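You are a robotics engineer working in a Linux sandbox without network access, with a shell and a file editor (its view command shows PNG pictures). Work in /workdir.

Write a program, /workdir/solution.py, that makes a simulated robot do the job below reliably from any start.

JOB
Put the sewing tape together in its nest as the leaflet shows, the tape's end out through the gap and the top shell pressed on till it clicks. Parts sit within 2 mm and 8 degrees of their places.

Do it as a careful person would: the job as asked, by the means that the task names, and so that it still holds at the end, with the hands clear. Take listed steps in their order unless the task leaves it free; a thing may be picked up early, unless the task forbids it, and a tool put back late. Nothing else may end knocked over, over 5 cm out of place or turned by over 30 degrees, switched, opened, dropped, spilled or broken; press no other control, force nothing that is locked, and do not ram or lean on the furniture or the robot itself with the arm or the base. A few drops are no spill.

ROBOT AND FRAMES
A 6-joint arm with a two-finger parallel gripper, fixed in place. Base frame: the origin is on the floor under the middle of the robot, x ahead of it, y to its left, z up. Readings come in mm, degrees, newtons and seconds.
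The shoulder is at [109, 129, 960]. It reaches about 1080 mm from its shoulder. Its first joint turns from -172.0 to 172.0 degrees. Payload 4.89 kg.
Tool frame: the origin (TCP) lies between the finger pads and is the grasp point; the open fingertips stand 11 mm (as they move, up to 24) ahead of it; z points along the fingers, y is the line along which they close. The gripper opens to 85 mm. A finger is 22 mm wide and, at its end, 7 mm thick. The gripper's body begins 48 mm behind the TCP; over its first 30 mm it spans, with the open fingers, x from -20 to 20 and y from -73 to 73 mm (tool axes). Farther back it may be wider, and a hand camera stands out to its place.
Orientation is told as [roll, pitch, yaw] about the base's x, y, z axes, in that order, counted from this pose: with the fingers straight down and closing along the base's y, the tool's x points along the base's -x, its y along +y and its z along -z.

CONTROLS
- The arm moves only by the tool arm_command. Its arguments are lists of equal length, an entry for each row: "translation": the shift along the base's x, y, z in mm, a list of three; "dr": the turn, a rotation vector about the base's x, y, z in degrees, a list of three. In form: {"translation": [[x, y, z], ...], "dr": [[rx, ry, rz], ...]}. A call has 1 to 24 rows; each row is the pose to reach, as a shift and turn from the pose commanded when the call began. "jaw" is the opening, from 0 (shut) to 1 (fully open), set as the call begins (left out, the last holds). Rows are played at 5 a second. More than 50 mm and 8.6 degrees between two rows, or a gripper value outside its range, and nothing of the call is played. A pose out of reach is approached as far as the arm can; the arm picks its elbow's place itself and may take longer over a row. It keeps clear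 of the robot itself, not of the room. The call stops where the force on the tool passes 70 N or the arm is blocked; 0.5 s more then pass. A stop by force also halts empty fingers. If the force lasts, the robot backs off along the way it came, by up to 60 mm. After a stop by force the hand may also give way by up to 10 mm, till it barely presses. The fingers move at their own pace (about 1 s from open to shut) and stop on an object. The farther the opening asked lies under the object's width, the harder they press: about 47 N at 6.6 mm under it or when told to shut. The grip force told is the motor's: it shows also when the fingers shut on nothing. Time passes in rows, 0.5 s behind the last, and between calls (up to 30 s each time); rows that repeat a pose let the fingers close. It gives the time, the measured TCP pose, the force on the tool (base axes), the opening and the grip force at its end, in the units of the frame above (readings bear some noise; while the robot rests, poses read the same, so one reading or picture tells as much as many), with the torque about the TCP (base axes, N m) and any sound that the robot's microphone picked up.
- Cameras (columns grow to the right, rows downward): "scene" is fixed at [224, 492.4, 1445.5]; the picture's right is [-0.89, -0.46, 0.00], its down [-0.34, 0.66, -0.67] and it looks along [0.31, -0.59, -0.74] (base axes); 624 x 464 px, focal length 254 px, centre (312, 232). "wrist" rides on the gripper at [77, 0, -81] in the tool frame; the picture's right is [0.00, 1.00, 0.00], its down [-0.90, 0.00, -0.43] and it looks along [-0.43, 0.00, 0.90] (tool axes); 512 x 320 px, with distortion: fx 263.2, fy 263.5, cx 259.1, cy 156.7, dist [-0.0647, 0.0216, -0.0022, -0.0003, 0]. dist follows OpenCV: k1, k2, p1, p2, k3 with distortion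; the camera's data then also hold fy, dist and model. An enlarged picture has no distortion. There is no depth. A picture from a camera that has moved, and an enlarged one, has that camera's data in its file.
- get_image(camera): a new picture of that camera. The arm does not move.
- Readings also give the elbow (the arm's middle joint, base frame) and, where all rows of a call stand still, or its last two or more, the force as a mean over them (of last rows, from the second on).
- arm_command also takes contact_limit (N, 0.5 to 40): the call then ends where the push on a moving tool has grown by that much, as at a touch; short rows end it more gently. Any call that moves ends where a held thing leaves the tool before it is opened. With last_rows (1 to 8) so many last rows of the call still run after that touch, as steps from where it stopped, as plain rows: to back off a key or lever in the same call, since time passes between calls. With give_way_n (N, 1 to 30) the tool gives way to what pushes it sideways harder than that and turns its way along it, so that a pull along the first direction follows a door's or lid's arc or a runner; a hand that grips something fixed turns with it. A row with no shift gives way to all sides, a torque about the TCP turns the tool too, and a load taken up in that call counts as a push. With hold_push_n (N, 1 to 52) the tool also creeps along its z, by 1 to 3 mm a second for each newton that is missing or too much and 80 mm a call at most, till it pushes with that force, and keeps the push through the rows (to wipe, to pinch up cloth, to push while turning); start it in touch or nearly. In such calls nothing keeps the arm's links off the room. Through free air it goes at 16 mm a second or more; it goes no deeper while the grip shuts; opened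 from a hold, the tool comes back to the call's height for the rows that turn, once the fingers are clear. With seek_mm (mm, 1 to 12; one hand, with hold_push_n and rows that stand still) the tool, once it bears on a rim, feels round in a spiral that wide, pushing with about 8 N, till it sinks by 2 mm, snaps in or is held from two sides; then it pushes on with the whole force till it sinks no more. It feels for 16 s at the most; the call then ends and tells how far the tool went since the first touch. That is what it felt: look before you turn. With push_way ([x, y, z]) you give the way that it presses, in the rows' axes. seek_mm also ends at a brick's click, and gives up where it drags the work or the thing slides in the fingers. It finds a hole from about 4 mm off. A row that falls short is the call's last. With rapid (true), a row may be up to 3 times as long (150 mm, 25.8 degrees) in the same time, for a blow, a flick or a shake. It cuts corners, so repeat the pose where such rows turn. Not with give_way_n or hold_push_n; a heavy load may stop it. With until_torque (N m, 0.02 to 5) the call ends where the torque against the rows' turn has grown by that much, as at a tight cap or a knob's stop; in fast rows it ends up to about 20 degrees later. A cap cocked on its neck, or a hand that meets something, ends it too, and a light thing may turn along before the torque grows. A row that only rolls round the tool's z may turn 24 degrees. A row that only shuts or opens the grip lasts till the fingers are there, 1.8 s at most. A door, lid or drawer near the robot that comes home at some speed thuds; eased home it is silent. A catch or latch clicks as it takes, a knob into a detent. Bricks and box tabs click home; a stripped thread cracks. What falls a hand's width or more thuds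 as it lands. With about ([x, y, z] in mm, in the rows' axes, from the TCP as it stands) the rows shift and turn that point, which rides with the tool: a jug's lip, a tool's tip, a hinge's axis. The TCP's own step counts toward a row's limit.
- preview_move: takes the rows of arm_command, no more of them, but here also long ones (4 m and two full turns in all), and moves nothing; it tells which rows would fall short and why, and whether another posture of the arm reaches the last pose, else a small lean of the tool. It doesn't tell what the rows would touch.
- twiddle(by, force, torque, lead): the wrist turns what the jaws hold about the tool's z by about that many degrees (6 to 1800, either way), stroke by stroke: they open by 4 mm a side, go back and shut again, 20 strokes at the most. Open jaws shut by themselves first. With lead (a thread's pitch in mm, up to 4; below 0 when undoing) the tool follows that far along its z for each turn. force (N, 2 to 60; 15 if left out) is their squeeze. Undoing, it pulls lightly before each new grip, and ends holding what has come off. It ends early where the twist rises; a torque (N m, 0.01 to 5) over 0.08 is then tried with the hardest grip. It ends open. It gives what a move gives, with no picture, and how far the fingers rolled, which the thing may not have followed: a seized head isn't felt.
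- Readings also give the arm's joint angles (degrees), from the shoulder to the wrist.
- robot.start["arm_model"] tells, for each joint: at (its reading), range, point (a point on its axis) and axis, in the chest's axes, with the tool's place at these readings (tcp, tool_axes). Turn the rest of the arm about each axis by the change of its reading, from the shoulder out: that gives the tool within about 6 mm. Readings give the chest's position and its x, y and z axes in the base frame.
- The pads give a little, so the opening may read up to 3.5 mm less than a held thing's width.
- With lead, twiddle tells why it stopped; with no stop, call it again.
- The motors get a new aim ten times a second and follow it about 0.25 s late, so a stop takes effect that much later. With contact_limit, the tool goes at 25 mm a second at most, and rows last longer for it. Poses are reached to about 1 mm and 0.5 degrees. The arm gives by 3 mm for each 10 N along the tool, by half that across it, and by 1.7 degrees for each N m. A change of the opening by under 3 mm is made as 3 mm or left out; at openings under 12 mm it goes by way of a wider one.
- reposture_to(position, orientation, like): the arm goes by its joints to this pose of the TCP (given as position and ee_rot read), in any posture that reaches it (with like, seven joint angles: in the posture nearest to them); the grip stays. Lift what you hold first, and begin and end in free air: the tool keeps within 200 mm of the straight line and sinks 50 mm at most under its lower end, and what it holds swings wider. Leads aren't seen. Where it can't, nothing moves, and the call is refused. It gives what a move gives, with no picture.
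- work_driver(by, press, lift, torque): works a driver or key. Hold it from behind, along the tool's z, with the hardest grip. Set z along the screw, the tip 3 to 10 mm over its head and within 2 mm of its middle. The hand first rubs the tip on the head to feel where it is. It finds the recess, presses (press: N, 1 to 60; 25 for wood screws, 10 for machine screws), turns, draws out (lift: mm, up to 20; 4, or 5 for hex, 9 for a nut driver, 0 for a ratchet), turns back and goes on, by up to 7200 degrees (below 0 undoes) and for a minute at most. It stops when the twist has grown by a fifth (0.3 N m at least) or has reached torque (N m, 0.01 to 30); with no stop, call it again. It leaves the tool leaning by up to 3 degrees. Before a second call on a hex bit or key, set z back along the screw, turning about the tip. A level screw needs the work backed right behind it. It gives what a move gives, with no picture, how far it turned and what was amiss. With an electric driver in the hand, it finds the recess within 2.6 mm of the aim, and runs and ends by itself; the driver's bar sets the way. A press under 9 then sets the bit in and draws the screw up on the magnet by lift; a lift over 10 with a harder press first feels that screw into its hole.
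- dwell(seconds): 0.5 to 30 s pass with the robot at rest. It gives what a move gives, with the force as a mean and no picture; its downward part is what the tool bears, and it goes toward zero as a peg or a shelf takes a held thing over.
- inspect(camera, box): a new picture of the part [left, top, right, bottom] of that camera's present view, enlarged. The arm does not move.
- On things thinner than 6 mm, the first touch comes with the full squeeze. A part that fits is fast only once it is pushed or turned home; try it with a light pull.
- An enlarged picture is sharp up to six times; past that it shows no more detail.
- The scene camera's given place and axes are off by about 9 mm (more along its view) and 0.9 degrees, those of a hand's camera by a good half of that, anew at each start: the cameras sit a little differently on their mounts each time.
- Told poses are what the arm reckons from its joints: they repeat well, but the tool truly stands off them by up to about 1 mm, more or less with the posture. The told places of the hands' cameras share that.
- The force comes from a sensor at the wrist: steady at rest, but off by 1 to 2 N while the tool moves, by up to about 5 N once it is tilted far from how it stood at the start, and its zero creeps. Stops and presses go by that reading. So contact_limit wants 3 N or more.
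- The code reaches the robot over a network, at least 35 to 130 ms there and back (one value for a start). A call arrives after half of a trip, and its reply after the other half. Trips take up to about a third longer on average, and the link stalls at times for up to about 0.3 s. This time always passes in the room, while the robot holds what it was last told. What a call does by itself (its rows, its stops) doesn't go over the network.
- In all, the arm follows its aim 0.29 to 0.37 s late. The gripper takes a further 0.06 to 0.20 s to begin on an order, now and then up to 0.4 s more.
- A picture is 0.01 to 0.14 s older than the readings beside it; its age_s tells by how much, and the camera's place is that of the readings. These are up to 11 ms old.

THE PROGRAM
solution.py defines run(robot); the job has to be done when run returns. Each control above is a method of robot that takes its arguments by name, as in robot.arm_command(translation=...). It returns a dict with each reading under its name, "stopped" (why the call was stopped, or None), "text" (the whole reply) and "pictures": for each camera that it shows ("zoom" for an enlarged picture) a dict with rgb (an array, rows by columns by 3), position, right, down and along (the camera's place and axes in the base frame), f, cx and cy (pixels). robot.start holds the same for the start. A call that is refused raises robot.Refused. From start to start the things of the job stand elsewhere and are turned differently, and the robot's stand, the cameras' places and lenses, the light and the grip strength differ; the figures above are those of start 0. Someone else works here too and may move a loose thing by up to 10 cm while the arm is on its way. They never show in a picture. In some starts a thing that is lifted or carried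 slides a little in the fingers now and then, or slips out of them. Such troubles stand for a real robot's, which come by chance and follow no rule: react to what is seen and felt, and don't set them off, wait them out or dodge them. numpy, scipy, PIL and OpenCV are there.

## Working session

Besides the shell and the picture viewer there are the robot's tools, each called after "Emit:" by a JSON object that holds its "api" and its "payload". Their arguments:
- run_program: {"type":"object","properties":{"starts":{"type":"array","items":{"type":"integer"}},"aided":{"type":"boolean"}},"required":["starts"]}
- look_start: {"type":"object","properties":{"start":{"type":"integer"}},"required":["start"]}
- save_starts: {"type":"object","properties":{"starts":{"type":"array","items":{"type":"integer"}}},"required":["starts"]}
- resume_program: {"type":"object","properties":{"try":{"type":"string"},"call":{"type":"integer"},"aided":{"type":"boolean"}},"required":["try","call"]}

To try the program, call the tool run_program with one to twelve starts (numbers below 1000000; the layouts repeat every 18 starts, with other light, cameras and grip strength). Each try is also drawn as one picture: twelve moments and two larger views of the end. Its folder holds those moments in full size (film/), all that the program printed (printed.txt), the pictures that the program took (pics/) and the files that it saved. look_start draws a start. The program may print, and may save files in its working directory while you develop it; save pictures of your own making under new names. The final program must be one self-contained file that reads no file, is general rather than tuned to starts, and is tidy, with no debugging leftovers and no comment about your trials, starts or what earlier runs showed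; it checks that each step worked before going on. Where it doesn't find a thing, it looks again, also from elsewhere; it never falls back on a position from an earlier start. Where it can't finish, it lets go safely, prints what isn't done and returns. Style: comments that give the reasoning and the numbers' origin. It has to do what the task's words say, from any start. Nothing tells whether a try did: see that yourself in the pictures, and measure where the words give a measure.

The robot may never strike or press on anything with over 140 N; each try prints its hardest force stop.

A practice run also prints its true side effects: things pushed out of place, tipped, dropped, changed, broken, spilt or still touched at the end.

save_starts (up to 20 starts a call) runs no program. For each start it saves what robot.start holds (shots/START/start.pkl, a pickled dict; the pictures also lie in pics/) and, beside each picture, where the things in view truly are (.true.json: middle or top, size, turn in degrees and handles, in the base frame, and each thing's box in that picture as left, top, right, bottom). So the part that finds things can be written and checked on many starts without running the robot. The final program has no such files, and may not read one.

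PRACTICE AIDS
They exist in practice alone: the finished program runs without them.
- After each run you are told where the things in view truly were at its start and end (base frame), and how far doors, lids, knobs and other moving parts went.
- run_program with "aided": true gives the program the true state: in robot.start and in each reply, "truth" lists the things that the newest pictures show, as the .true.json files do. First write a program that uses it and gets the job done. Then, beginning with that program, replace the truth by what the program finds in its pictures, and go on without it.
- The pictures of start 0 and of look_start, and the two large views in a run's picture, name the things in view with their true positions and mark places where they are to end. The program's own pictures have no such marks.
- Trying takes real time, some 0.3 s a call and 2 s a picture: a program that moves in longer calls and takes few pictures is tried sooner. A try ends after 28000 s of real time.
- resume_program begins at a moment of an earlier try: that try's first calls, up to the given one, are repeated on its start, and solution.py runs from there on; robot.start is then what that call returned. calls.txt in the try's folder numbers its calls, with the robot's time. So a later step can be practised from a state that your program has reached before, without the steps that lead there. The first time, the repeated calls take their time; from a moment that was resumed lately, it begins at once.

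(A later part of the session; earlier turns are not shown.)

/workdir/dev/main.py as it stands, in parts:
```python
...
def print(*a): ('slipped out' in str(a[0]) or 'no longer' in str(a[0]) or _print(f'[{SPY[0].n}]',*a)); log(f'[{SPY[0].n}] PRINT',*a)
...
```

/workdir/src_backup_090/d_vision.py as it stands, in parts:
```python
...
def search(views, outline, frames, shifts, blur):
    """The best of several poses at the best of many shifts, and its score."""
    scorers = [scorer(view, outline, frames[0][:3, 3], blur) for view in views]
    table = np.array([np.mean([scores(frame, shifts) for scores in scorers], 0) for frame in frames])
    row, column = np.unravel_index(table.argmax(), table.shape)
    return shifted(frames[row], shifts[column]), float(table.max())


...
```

View /workdir/runs/091_start161/film.png

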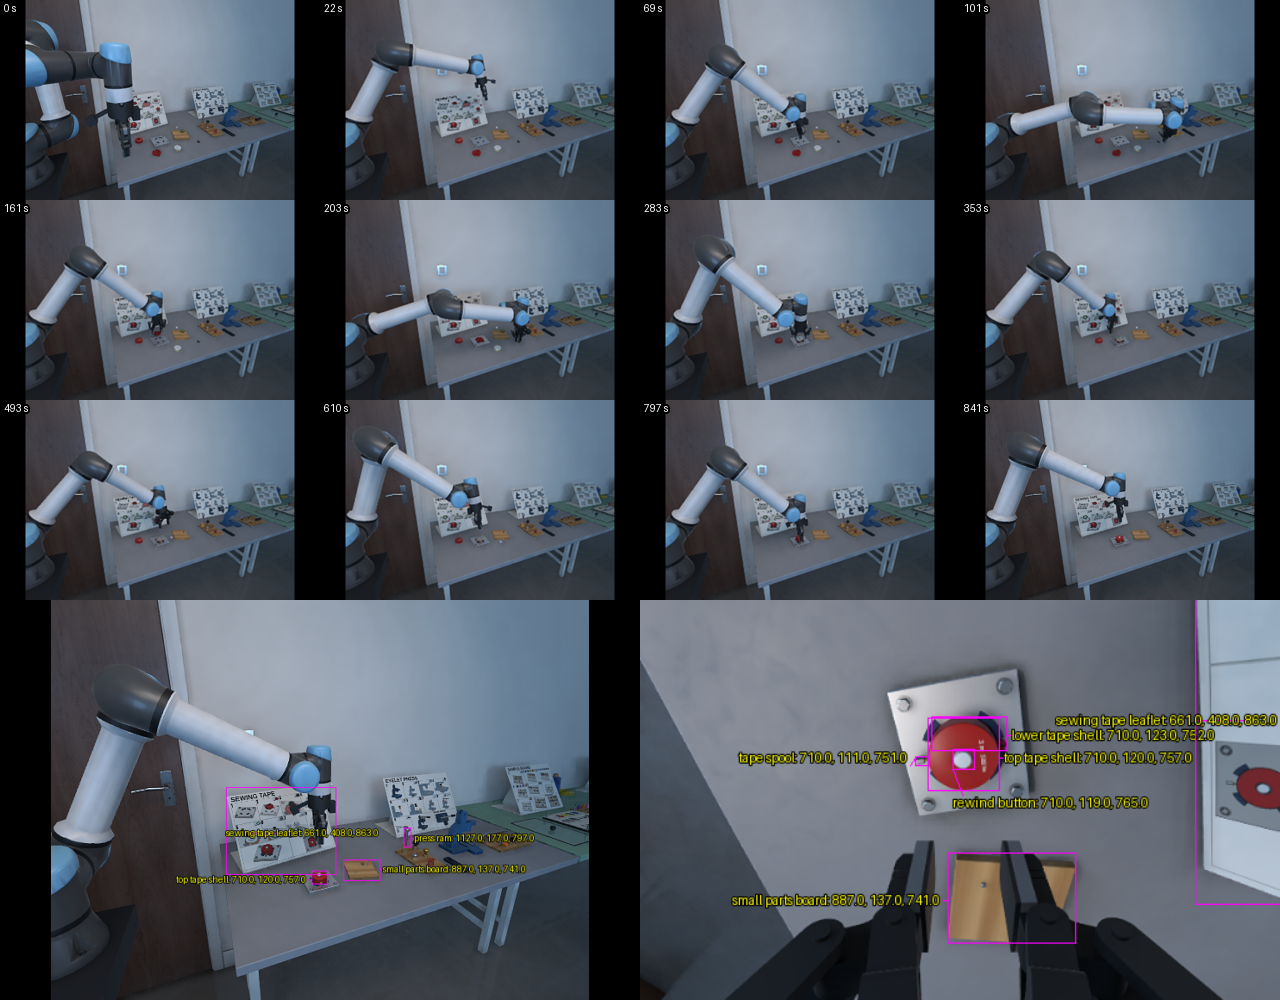

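View /workdir/runs/091_start155/film.png

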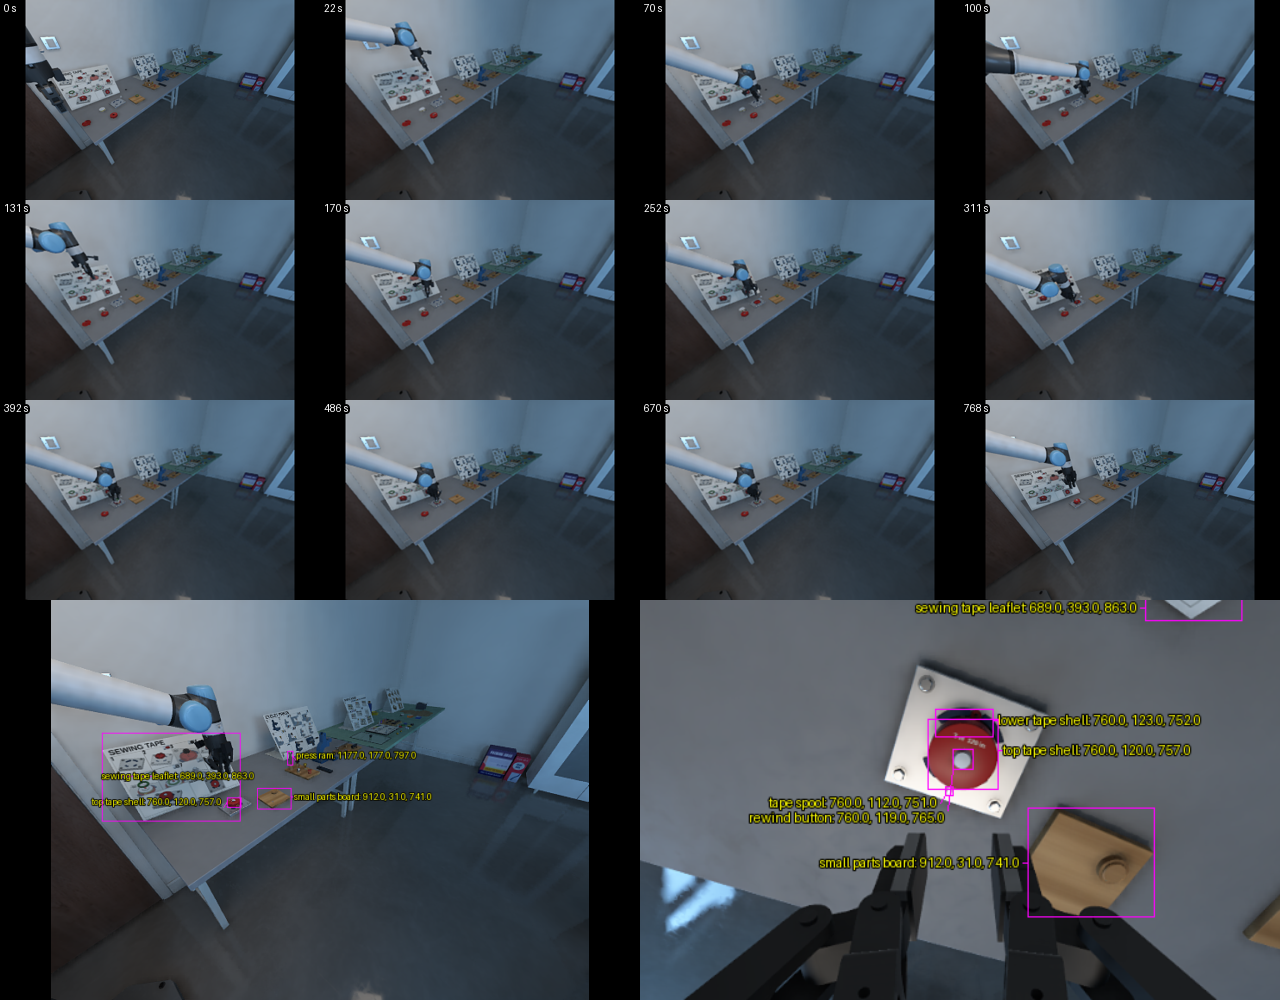

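Emit:
{"api": "run_program", "payload": {"starts": [164,165,166,167,168,169,170,171,172,173,174,175]}}

```text
start 164: the program ran to its end; ended at 592 s after 335 calls; force stops 0; side effects: none; picture: runs/092_start164/film.png
truly, at the start (base frame, mm): lower tape shell middle [758.0, 9.0, 740.0], turned 180.0 degrees; spring drum middle [767.0, 257.0, 734.0], turned 31.0 degrees; tape spool middle [598.0, 229.0, 737.0], turned -109.0 degrees; rewind button middle [1052.0, 158.0, 735.0], turned 137.0 degrees; top tape shell middle [590.0, 86.0, 738.0], turned 176.0 degrees
truly, at the end (base frame, mm): lower tape shell middle [761.0, 174.0, 752.0], turned 0.0 degrees; tape spool middle [761.0, 162.0, 751.0], turned 1.0 degrees; rewind button middle [761.0, 170.0, 765.0], turned -104.0 degrees; top tape shell middle [761.0, 170.0, 757.0], turned 0.0 degrees; small parts board middle [887.0, 221.0, 741.0], turned 11.0 degrees; sewing tape leaflet middle [808.0, 437.0, 863.0], turned -9.0 degrees; press ram middle [1177.0, 227.0, 797.0], turned 0.0 degrees
the button spring is no longer where it was; trying again
The sewing tape is put together and its top shell is pressed home.

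start 165: the program ran to its end; ended at 598 s after 342 calls; force stops 0; side effects: none; picture: runs/092_start165/film.png
truly, at the start (base frame, mm): lower tape shell middle [469.0, 361.0, 740.0], turned -141.0 degrees; spring drum middle [650.0, 370.0, 734.0], turned 165.0 degrees; tape spool middle [508.0, 187.0, 737.0], turned 16.0 degrees; brake ring middle [836.0, 272.0, 751.0], turned -14.0 degrees; rewind button middle [675.0, 344.0, 735.0], turned 53.0 degrees; top tape shell middle [649.0, 148.0, 738.0], turned 135.0 degrees; door lever middle [139.0, 772.0, 1021.0], turned to -0.0 degrees (shut 0.0, open 40.0); sewing tape leaflet middle [606.0, 533.0, 863.0], turned -4.0 degrees; light switch rocker middle [500.0, 733.0, 1193.0], turned to 7.0 degrees (shut -7.0, open 7.0)
truly, at the end (base frame, mm): lower tape shell middle [661.0, 274.0, 752.0], turned 0.0 degrees; tape spool middle [660.0, 263.0, 751.0], turned 1.0 degrees; rewind button middle [661.0, 270.0, 765.0], turned 128.0 degrees; top tape shell middle [661.0, 270.0, 757.0], turned 0.0 degrees; small parts board middle [805.0, 251.0, 741.0], turned -14.0 degrees; sewing tape leaflet middle [606.0, 533.0, 863.0], turned -4.0 degrees; press ram middle [1077.0, 327.0, 797.0], turned 0.0 degrees; eyelet die middle [1077.0, 265.0, 754.0], turned 0.0 degrees
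truly, parts that move: door lever turns from 0 (shut) to 40 (open) degrees: -0 at the start, -0 to -0 on the way, -0 at the end; light switch rocker turns from -7 (shut) to 7 (open) degrees: 7 at the start, 7 to 7 on the way, 7 at the end
The sewing tape is put together and its top shell is pressed home.

start 166: the program ran to its end; ended at 511 s after 303 calls; force stops 0; side effects: none; picture: runs/092_start166/film.png
truly, at the start (base frame, mm): lower tape shell middle [862.0, 87.0, 740.0], turned 132.0 degrees; spring drum middle [635.0, 157.0, 734.0], turned 165.0 degrees; tape spool middle [622.0, 271.0, 737.0], turned 116.0 degrees; brake ring middle [1067.0, 232.0, 751.0], turned 21.0 degrees; rewind button middle [735.0, 49.0, 735.0], turned 177.0 degrees; top tape shell middle [726.0, 315.0, 738.0], turned -68.0 degrees
truly, at the end (base frame, mm): lower tape shell middle [861.0, 224.0, 752.0], turned 0.0 degrees; tape spool middle [860.0, 212.0, 751.0], turned -2.0 degrees; rewind button middle [861.0, 220.0, 765.0], turned -93.0 degrees; top tape shell middle [861.0, 220.0, 757.0], turned 0.0 degrees; small parts board middle [1054.0, 197.0, 741.0], turned 21.0 degrees; sewing tape leaflet middle [841.0, 502.0, 863.0], turned -10.0 degrees; press ram middle [1277.0, 277.0, 797.0], turned 0.0 degrees
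The sewing tape is put together and its top shell is pressed home.

start 167: the program ran to its end; ended at 595 s after 321 calls; force stops 0; side effects: none; picture: runs/092_start167/film.png
truly, at the start (base frame, mm): lower tape shell middle [574.0, 227.0, 740.0], turned 167.0 degrees; tape spool middle [694.0, 166.0, 737.0], turned 67.0 degrees; brake ring middle [882.0, 323.0, 751.0], turned 0.0 degrees; top tape shell middle [477.0, 414.0, 738.0], turned -143.0 degrees; door lever middle [139.0, 822.0, 1021.0], turned to -0.0 degrees (shut 0.0, open 40.0)
truly, at the end (base frame, mm): lower tape shell middle [660.0, 324.0, 752.0], turned 1.0 degrees; tape spool middle [660.0, 313.0, 751.0], turned 2.0 degrees; rewind button middle [660.0, 321.0, 765.0], turned -73.0 degrees; top tape shell middle [660.0, 320.0, 757.0], turned -1.0 degrees; small parts board middle [857.0, 294.0, 741.0], turned 0.0 degrees; sewing tape leaflet middle [658.0, 584.0, 863.0], turned 3.0 degrees; press ram middle [1077.0, 377.0, 797.0], turned 0.0 degrees
truly, parts that move: door lever turns from 0 (shut) to 40 (open) degrees: -0 at the start, -0 to -0 on the way, -0 at the end
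The sewing tape is put together and its top shell is pressed home.

start 168: the program ran to its end; ended at 650 s after 354 calls; force stops 0; side effects: none; picture: runs/092_start168/film.png
truly, at the start (base frame, mm): lower tape shell middle [573.0, 120.0, 740.0], turned 97.0 degrees; spring drum middle [593.0, 321.0, 734.0], turned 99.0 degrees; tape spool middle [574.0, 256.0, 737.0], turned 116.0 degrees; brake ring middle [974.0, 332.0, 751.0], turned -12.0 degrees; button spring middle [675.0, 255.0, 733.0], turned 166.0 degrees; rewind button middle [869.0, 171.0, 735.0], turned 26.0 degrees; top tape shell middle [762.0, 182.0, 738.0], turned -102.0 degrees
truly, at the end (base frame, mm): lower tape shell middle [761.0, 274.0, 752.0], turned 0.0 degrees; tape spool middle [761.0, 263.0, 751.0], turned 0.0 degrees; rewind button middle [761.0, 270.0, 765.0], turned 26.0 degrees; top tape shell middle [761.0, 270.0, 757.0], turned -1.0 degrees; small parts board middle [944.0, 309.0, 741.0], turned -12.0 degrees; sewing tape leaflet middle [730.0, 535.0, 863.0], turned -10.0 degrees; press ram middle [1177.0, 327.0, 797.0], turned 0.0 degrees
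the fingers did not close on the brake ring; trying again
The sewing tape is put together and its top shell is pressed home.

start 169: the program ran to its end; ended at 724 s after 442 calls; force stops 0; side effects: none; picture: runs/092_start169/film.png
truly, at the start (base frame, mm): lower tape shell middle [757.0, 64.0, 740.0], turned 128.0 degrees; tape spool middle [660.0, 116.0, 737.0], turned -41.0 degrees; rewind button middle [843.0, 111.0, 747.0], turned -83.0 degrees; top tape shell middle [851.0, 78.0, 738.0], turned -46.0 degrees
truly, at the end (base frame, mm): lower tape shell middle [811.0, 224.0, 752.0], turned 0.0 degrees; tape spool middle [811.0, 212.0, 751.0], turned 0.0 degrees; rewind button middle [810.0, 220.0, 765.0], turned 178.0 degrees; top tape shell middle [811.0, 220.0, 757.0], turned -1.0 degrees; small parts board middle [982.0, 150.0, 741.0], turned 27.0 degrees; sewing tape leaflet middle [773.0, 469.0, 863.0], turned 6.0 degrees; press ram middle [1227.0, 277.0, 797.0], turned 0.0 degrees
The sewing tape is put together and its top shell is pressed home.

start 170: the program ran to its end; ended at 540 s after 309 calls; force stops 0; side effects: none; picture: runs/092_start170/film.png
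truly, at the start (base frame, mm): lower tape shell middle [773.0, 77.0, 740.0], turned -114.0 degrees; spring drum middle [770.0, 307.0, 734.0], turned 178.0 degrees; tape spool middle [581.0, 176.0, 737.0], turned -68.0 degrees; brake ring middle [972.0, 191.0, 751.0], turned 0.0 degrees; rewind button middle [851.0, 122.0, 735.0], turned 138.0 degrees; top tape shell middle [710.0, 267.0, 738.0], turned -6.0 degrees; door lever middle [289.0, 722.0, 1021.0], turned to -0.0 degrees (shut 0.0, open 40.0)
truly, at the end (base frame, mm): lower tape shell middle [810.0, 223.0, 752.0], turned 0.0 degrees; tape spool middle [810.0, 212.0, 751.0], turned -2.0 degrees; rewind button middle [811.0, 220.0, 765.0], turned -102.0 degrees; top tape shell middle [810.0, 220.0, 757.0], turned 0.0 degrees; small parts board middle [947.0, 163.0, 741.0], turned 0.0 degrees; sewing tape leaflet middle [817.0, 492.0, 863.0], turned 11.0 degrees; press ram middle [1227.0, 277.0, 797.0], turned 0.0 degrees; eyelet die middle [1227.0, 215.0, 754.0], turned 0.0 degrees
truly, parts that move: door lever turns from 0 (shut) to 40 (open) degrees: -0 at the start, -0 to -0 on the way, -0 at the end
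The sewing tape is put together and its top shell is pressed home.

start 171: the program ran to its end; ended at 927 s after 515 calls; force stops 0; side effects: none; picture: runs/092_start171/film.png
truly, at the start (base frame, mm): lower tape shell middle [806.0, 97.0, 740.0], turned -140.0 degrees; spring drum middle [847.0, 172.0, 734.0], turned -158.0 degrees; tape spool middle [759.0, 324.0, 737.0], turned 175.0 degrees; brake ring middle [967.0, 306.0, 751.0], turned 18.0 degrees; rewind button middle [700.0, 345.0, 748.0], turned 62.0 degrees; top tape shell middle [678.0, 334.0, 738.0], turned 24.0 degrees
truly, at the end (base frame, mm): lower tape shell middle [761.0, 224.0, 752.0], turned 0.0 degrees; tape spool middle [761.0, 212.0, 751.0], turned 0.0 degrees; rewind button middle [761.0, 220.0, 765.0], turned 25.0 degrees; top tape shell middle [761.0, 220.0, 757.0], turned 0.0 degrees; small parts board middle [953.0, 271.0, 741.0], turned 18.0 degrees; sewing tape leaflet middle [721.0, 499.0, 863.0], turned 5.0 degrees
the spring drum slipped out of the fingers; trying again
The sewing tape is put together and its top shell is pressed home.

start 172: the program ran to its end; ended at 548 s after 307 calls; force stops 0; side effects: none; picture: runs/092_start172/film.png
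truly, at the start (base frame, mm): lower tape shell middle [618.0, 8.0, 740.0], turned 141.0 degrees; spring drum middle [708.0, 10.0, 734.0], turned -84.0 degrees; tape spool middle [692.0, 104.0, 737.0], turned -24.0 degrees; top tape shell middle [714.0, 210.0, 738.0], turned -176.0 degrees
truly, at the end (base frame, mm): lower tape shell middle [810.0, 124.0, 752.0], turned 0.0 degrees; tape spool middle [810.0, 113.0, 751.0], turned -1.0 degrees; rewind button middle [811.0, 121.0, 765.0], turned 137.0 degrees; top tape shell middle [810.0, 120.0, 757.0], turned 0.0 degrees; small parts board middle [977.0, 156.0, 741.0], turned 10.0 degrees; sewing tape leaflet middle [898.0, 402.0, 863.0], turned -4.0 degrees; press ram middle [1227.0, 177.0, 797.0], turned 0.0 degrees
truly, parts that move: door lever turns from 0 (shut) to 40 (open) degrees: -0 at the start, -0 to -0 on the way, -0 at the end; light switch rocker turns from -7 (shut) to 7 (open) degrees: 7 at the start, 7 to 7 on the way, 7 at the end
The sewing tape is put together and its top shell is pressed home.

start 173: the program ran to its end; ended at 585 s after 337 calls; force stops 0; side effects: none; picture: runs/092_start173/film.png
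truly, at the start (base frame, mm): lower tape shell middle [488.0, 75.0, 740.0], turned -164.0 degrees; spring drum middle [962.0, 272.0, 734.0], turned 64.0 degrees; tape spool middle [633.0, 132.0, 737.0], turned 28.0 degrees; brake ring middle [939.0, 57.0, 751.0], turned -4.0 degrees; rewind button middle [842.0, 190.0, 735.0], turned 70.0 degrees; top tape shell middle [650.0, -4.0, 738.0], turned -62.0 degrees; sewing tape leaflet middle [689.0, 393.0, 863.0], turned -7.0 degrees
truly, at the end (base frame, mm): lower tape shell middle [761.0, 124.0, 752.0], turned 0.0 degrees; tape spool middle [761.0, 112.0, 751.0], turned 1.0 degrees; rewind button middle [761.0, 120.0, 765.0], turned 54.0 degrees; top tape shell middle [761.0, 120.0, 757.0], turned 0.0 degrees; small parts board middle [912.0, 31.0, 741.0], turned -4.0 degrees; sewing tape leaflet middle [689.0, 393.0, 863.0], turned -7.0 degrees; press ram middle [1177.0, 177.0, 797.0], turned 0.0 degrees
truly, parts that move: door lever turns from 0 (shut) to 40 (open) degrees: -0 at the start, -0 to -0 on the way, -0 at the end
The sewing tape is put together and its top shell is pressed home.

start 174: the program ran to its end; ended at 531 s after 312 calls; force stops 0; side effects: none; picture: runs/092_start174/film.png
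truly, at the start (base frame, mm): lower tape shell middle [940.0, 103.0, 740.0], turned 0.0 degrees; spring drum middle [647.0, 93.0, 734.0], turned 87.0 degrees; tape spool middle [615.0, 230.0, 737.0], turned -90.0 degrees; brake ring middle [1019.0, 249.0, 751.0], turned 8.0 degrees; rewind button middle [1014.0, 108.0, 735.0], turned -88.0 degrees; top tape shell middle [716.0, 76.0, 738.0], turned -159.0 degrees; sewing tape leaflet middle [772.0, 456.0, 863.0], turned 3.0 degrees
truly, at the end (base frame, mm): lower tape shell middle [810.0, 174.0, 752.0], turned 0.0 degrees; tape spool middle [810.0, 162.0, 751.0], turned 1.0 degrees; rewind button middle [810.0, 170.0, 765.0], turned -14.0 degrees; top tape shell middle [810.0, 170.0, 757.0], turned -2.0 degrees; small parts board middle [998.0, 218.0, 741.0], turned 8.0 degrees; sewing tape leaflet middle [772.0, 456.0, 863.0], turned 3.0 degrees; press ram middle [1227.0, 227.0, 797.0], turned 0.0 degrees; eyelet die middle [1227.0, 165.0, 754.0], turned 0.0 degrees
The sewing tape is put together and its top shell is pressed home.

start 175: the program ran to its end; ended at 1741 s after 1062 calls; force stops 0; side effects: none; picture: runs/092_start175/film.png
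truly, at the start (base frame, mm): lower tape shell middle [687.0, 371.0, 740.0], turned 32.0 degrees; spring drum middle [813.0, 102.0, 734.0], turned 86.0 degrees; tape spool middle [458.0, 270.0, 737.0], turned -2.0 degrees; brake ring middle [872.0, 335.0, 751.0], turned -35.0 degrees; button spring middle [613.0, 255.0, 745.0], turned 147.0 degrees; rewind button middle [740.0, 158.0, 747.0], turned -96.0 degrees; top tape shell middle [755.0, 170.0, 738.0], turned -56.0 degrees
truly, at the end (base frame, mm): lower tape shell middle [660.0, 274.0, 752.0], turned 0.0 degrees; tape spool middle [660.0, 263.0, 751.0], turned 0.0 degrees; rewind button middle [660.0, 271.0, 765.0], turned 171.0 degrees; top tape shell middle [660.0, 270.0, 757.0], turned 0.0 degrees; small parts board middle [835.0, 326.0, 741.0], turned -35.0 degrees; sewing tape leaflet middle [667.0, 549.0, 863.0], turned -7.0 degrees; press ram middle [1077.0, 327.0, 797.0], turned 0.0 degrees
the spool slipped out of the fingers; trying again
the spool slipped out of the fingers; trying again
the rewind button slipped out of the fingers; trying again
the fingers did not close on the rewind button; trying again
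the fingers met something beside the rewind button; trying again
the button spring does not show in its place any more; trying again
the button spring slipped out of the fingers; trying again
the brake ring does not show in its place any more; trying again
the spool does not show in its place any more; trying again
the spring drum does not show in its place any more; trying again
the lower shell does not show in its place any more; trying again
the lower shell has slid in the fingers; trying again
The sewing tape is put together and its top shell is pressed home.
```

View /workdir/runs/092_start175/film.png

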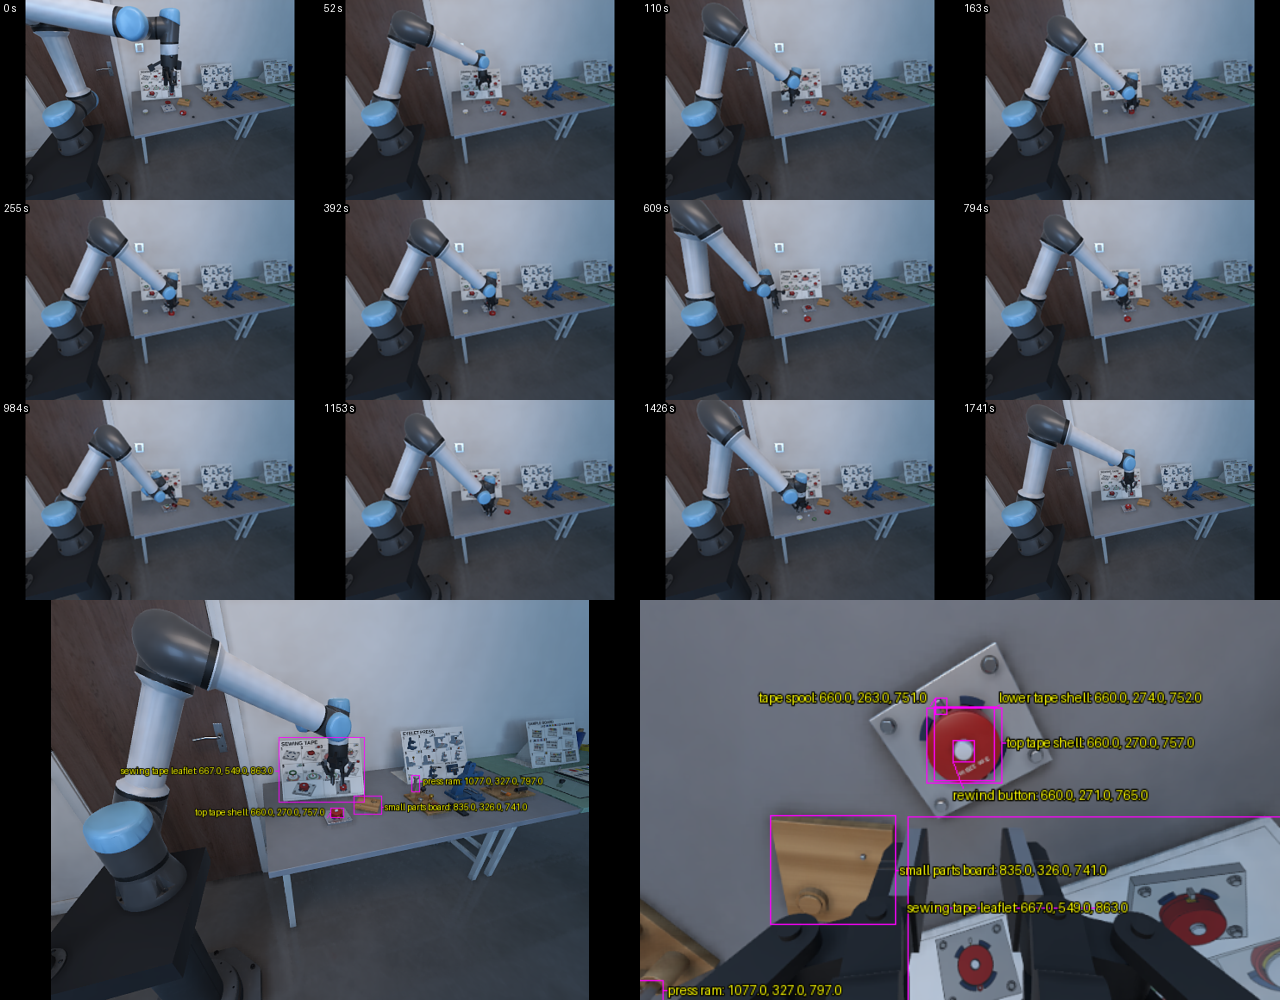

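```bash
cd /workdir/runs/092_start175 && ls | head -20 && ls pics | wc -l && ls pics | grep png | tail -5 && head -5 calls.txt && wc -l calls.txt && cat /tmp/w/show.py
```

```text
calls.txt
film
film.png
pics
printed.txt
solution.py
426
972_zoom.png
980_zoom.png
982_zoom.png
991_zoom.png
998_zoom.png
1 5.4 s arm_command
2 6.5 s dwell
3 6.6 s inspect
4 7.6 s dwell
5 7.7 s inspect
1062 calls.txt
exec(open('/workdir/dev/load.py').read())
# show.py run:n run:n ...   (append ! to omit the overlay)
ims=[]
for a in sys.argv[1:]:
    r,n=a.split(':'); draw=not n.endswith('!'); n=int(n.rstrip('!'))
    v,d=load(glob.glob(f'/workdir/runs/*{r}/n{n:03d}.pkl')[-1] if not r[0].isdigit() else f'/workdir/runs/{r}/n{n:03d}.pkl'); p=PARTS.get(d['part'],TOP)
    v.rgb=v.rgb*np.where(np.isnan(v.mask),.6,1)[...,None]*min(2.2,230/np.percentile(v.rgb,99.5))
    ims.append(label(crop(v,p,d["frame"],int(__import__("os").environ.get("N",300)),draw=draw and d['part'] is not None,h=max(p.span/2,float(__import__("os").environ.get("H",15)))),f"{a[-8:]} {d['tag']} {d['share']:.2f}"))
save('/workdir/pics/v1.png',tile(ims,min(len(ims),int(__import__("os").environ.get("C",4)))))
```

```bash
cat > /tmp/w/tilepics.py <<'EOF'
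import sys,glob,re,cv2,numpy as np
run,a,b=sys.argv[1],int(sys.argv[2]),int(sys.argv[3])
W=int(sys.argv[4]) if len(sys.argv)>4 else 200
C=int(sys.argv[5]) if len(sys.argv)>5 else 8
out=sys.argv[6] if len(sys.argv)>6 else 'v1'
fs=sorted((int(re.search(r'(\d+)_zoom',f).group(1)),f) for f in glob.glob(f'/workdir/runs/{run}/pics/*_zoom.png'))
ims=[]
for n,f in fs:
    if a<=n<=b:
        im=cv2.resize(cv2.imread(f),(W,int(W*5/8)),interpolation=cv2.INTER_AREA).astype(float)
        im=np.clip(im*min(2,230/np.percentile(im,99.5)),0,255).astype(np.uint8)
        cv2.putText(im,str(n),(2,12),cv2.FONT_HERSHEY_SIMPLEX,.45,(0,255,255),1)
        ims.append(im)
while len(ims)%C: ims.append(np.zeros_like(ims[0]))
cv2.imwrite(f'/workdir/pics/{out}.png',np.vstack([np.hstack(ims[i:i+C]) for i in range(0,len(ims),C)]))
print(len(ims))
EOF
python3 /tmp/w/tilepics.py 092_start175 470 800 200 8 v1; python3 /tmp/w/tilepics.py 092_start175 800 1070 200 8 v2
```

```text
72
56
```

View /workdir/pics/v1.png

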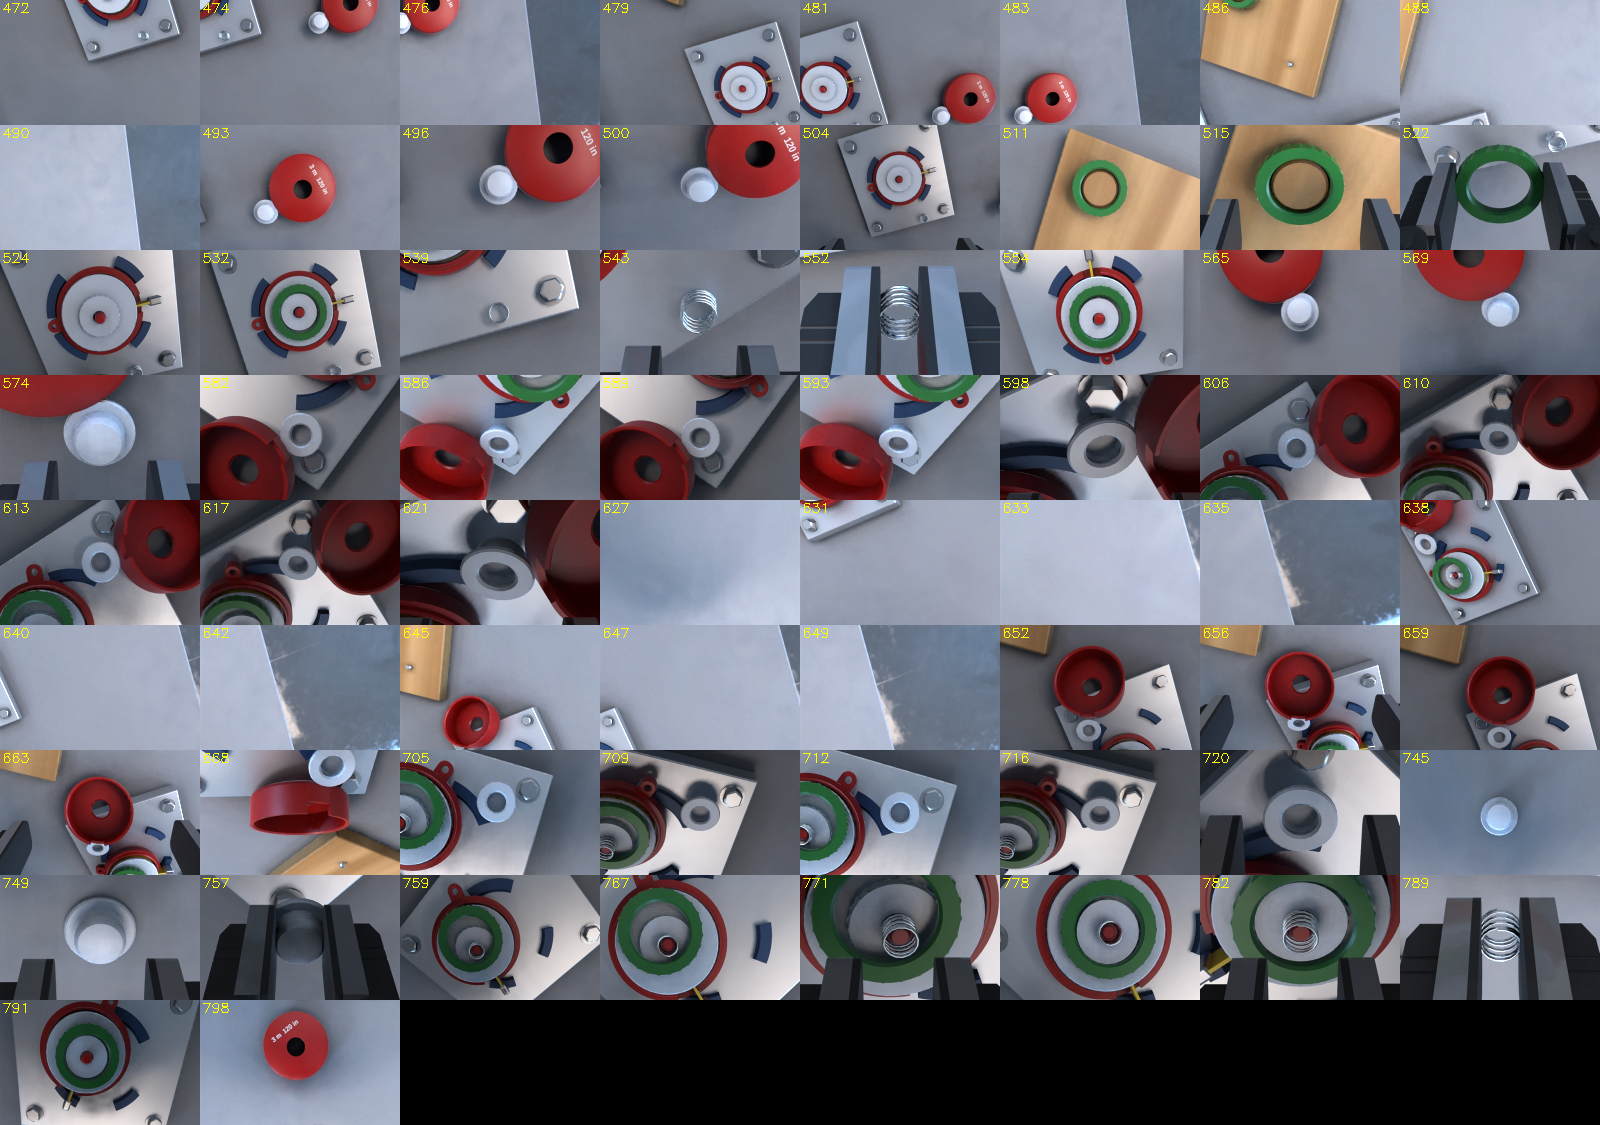

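View /workdir/pics/v2.png

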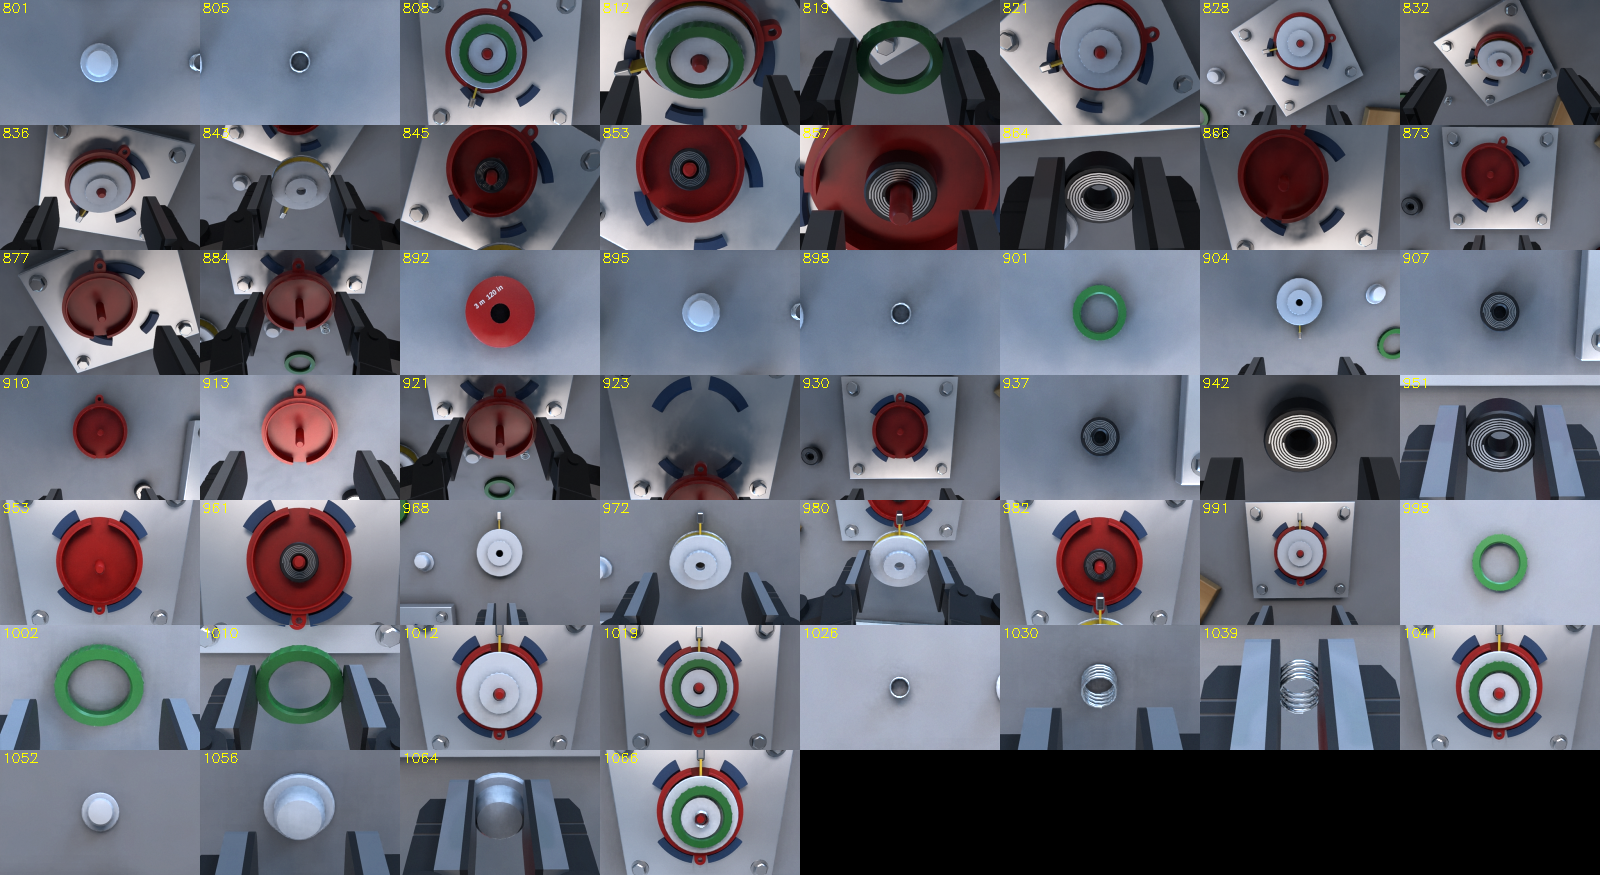

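```bash
python3 /tmp/w/tilepics.py 092_start175 50 470 200 8 v1; cd /workdir/runs/092_start175; python3 - <<'EOF'
import cv2,numpy as np
ims=[cv2.imread(f'pics/{n}_zoom.png') for n in (496,500,565,569,574,582)]
print(ims[0].shape)
ims=[cv2.resize(i,(512,320)) for i in ims]
cv2.imwrite('/workdir/pics/v2.png',np.vstack([np.hstack(ims[:3]),np.hstack(ims[3:])]))
EOF
```

```text
72
(320, 512, 3)
```

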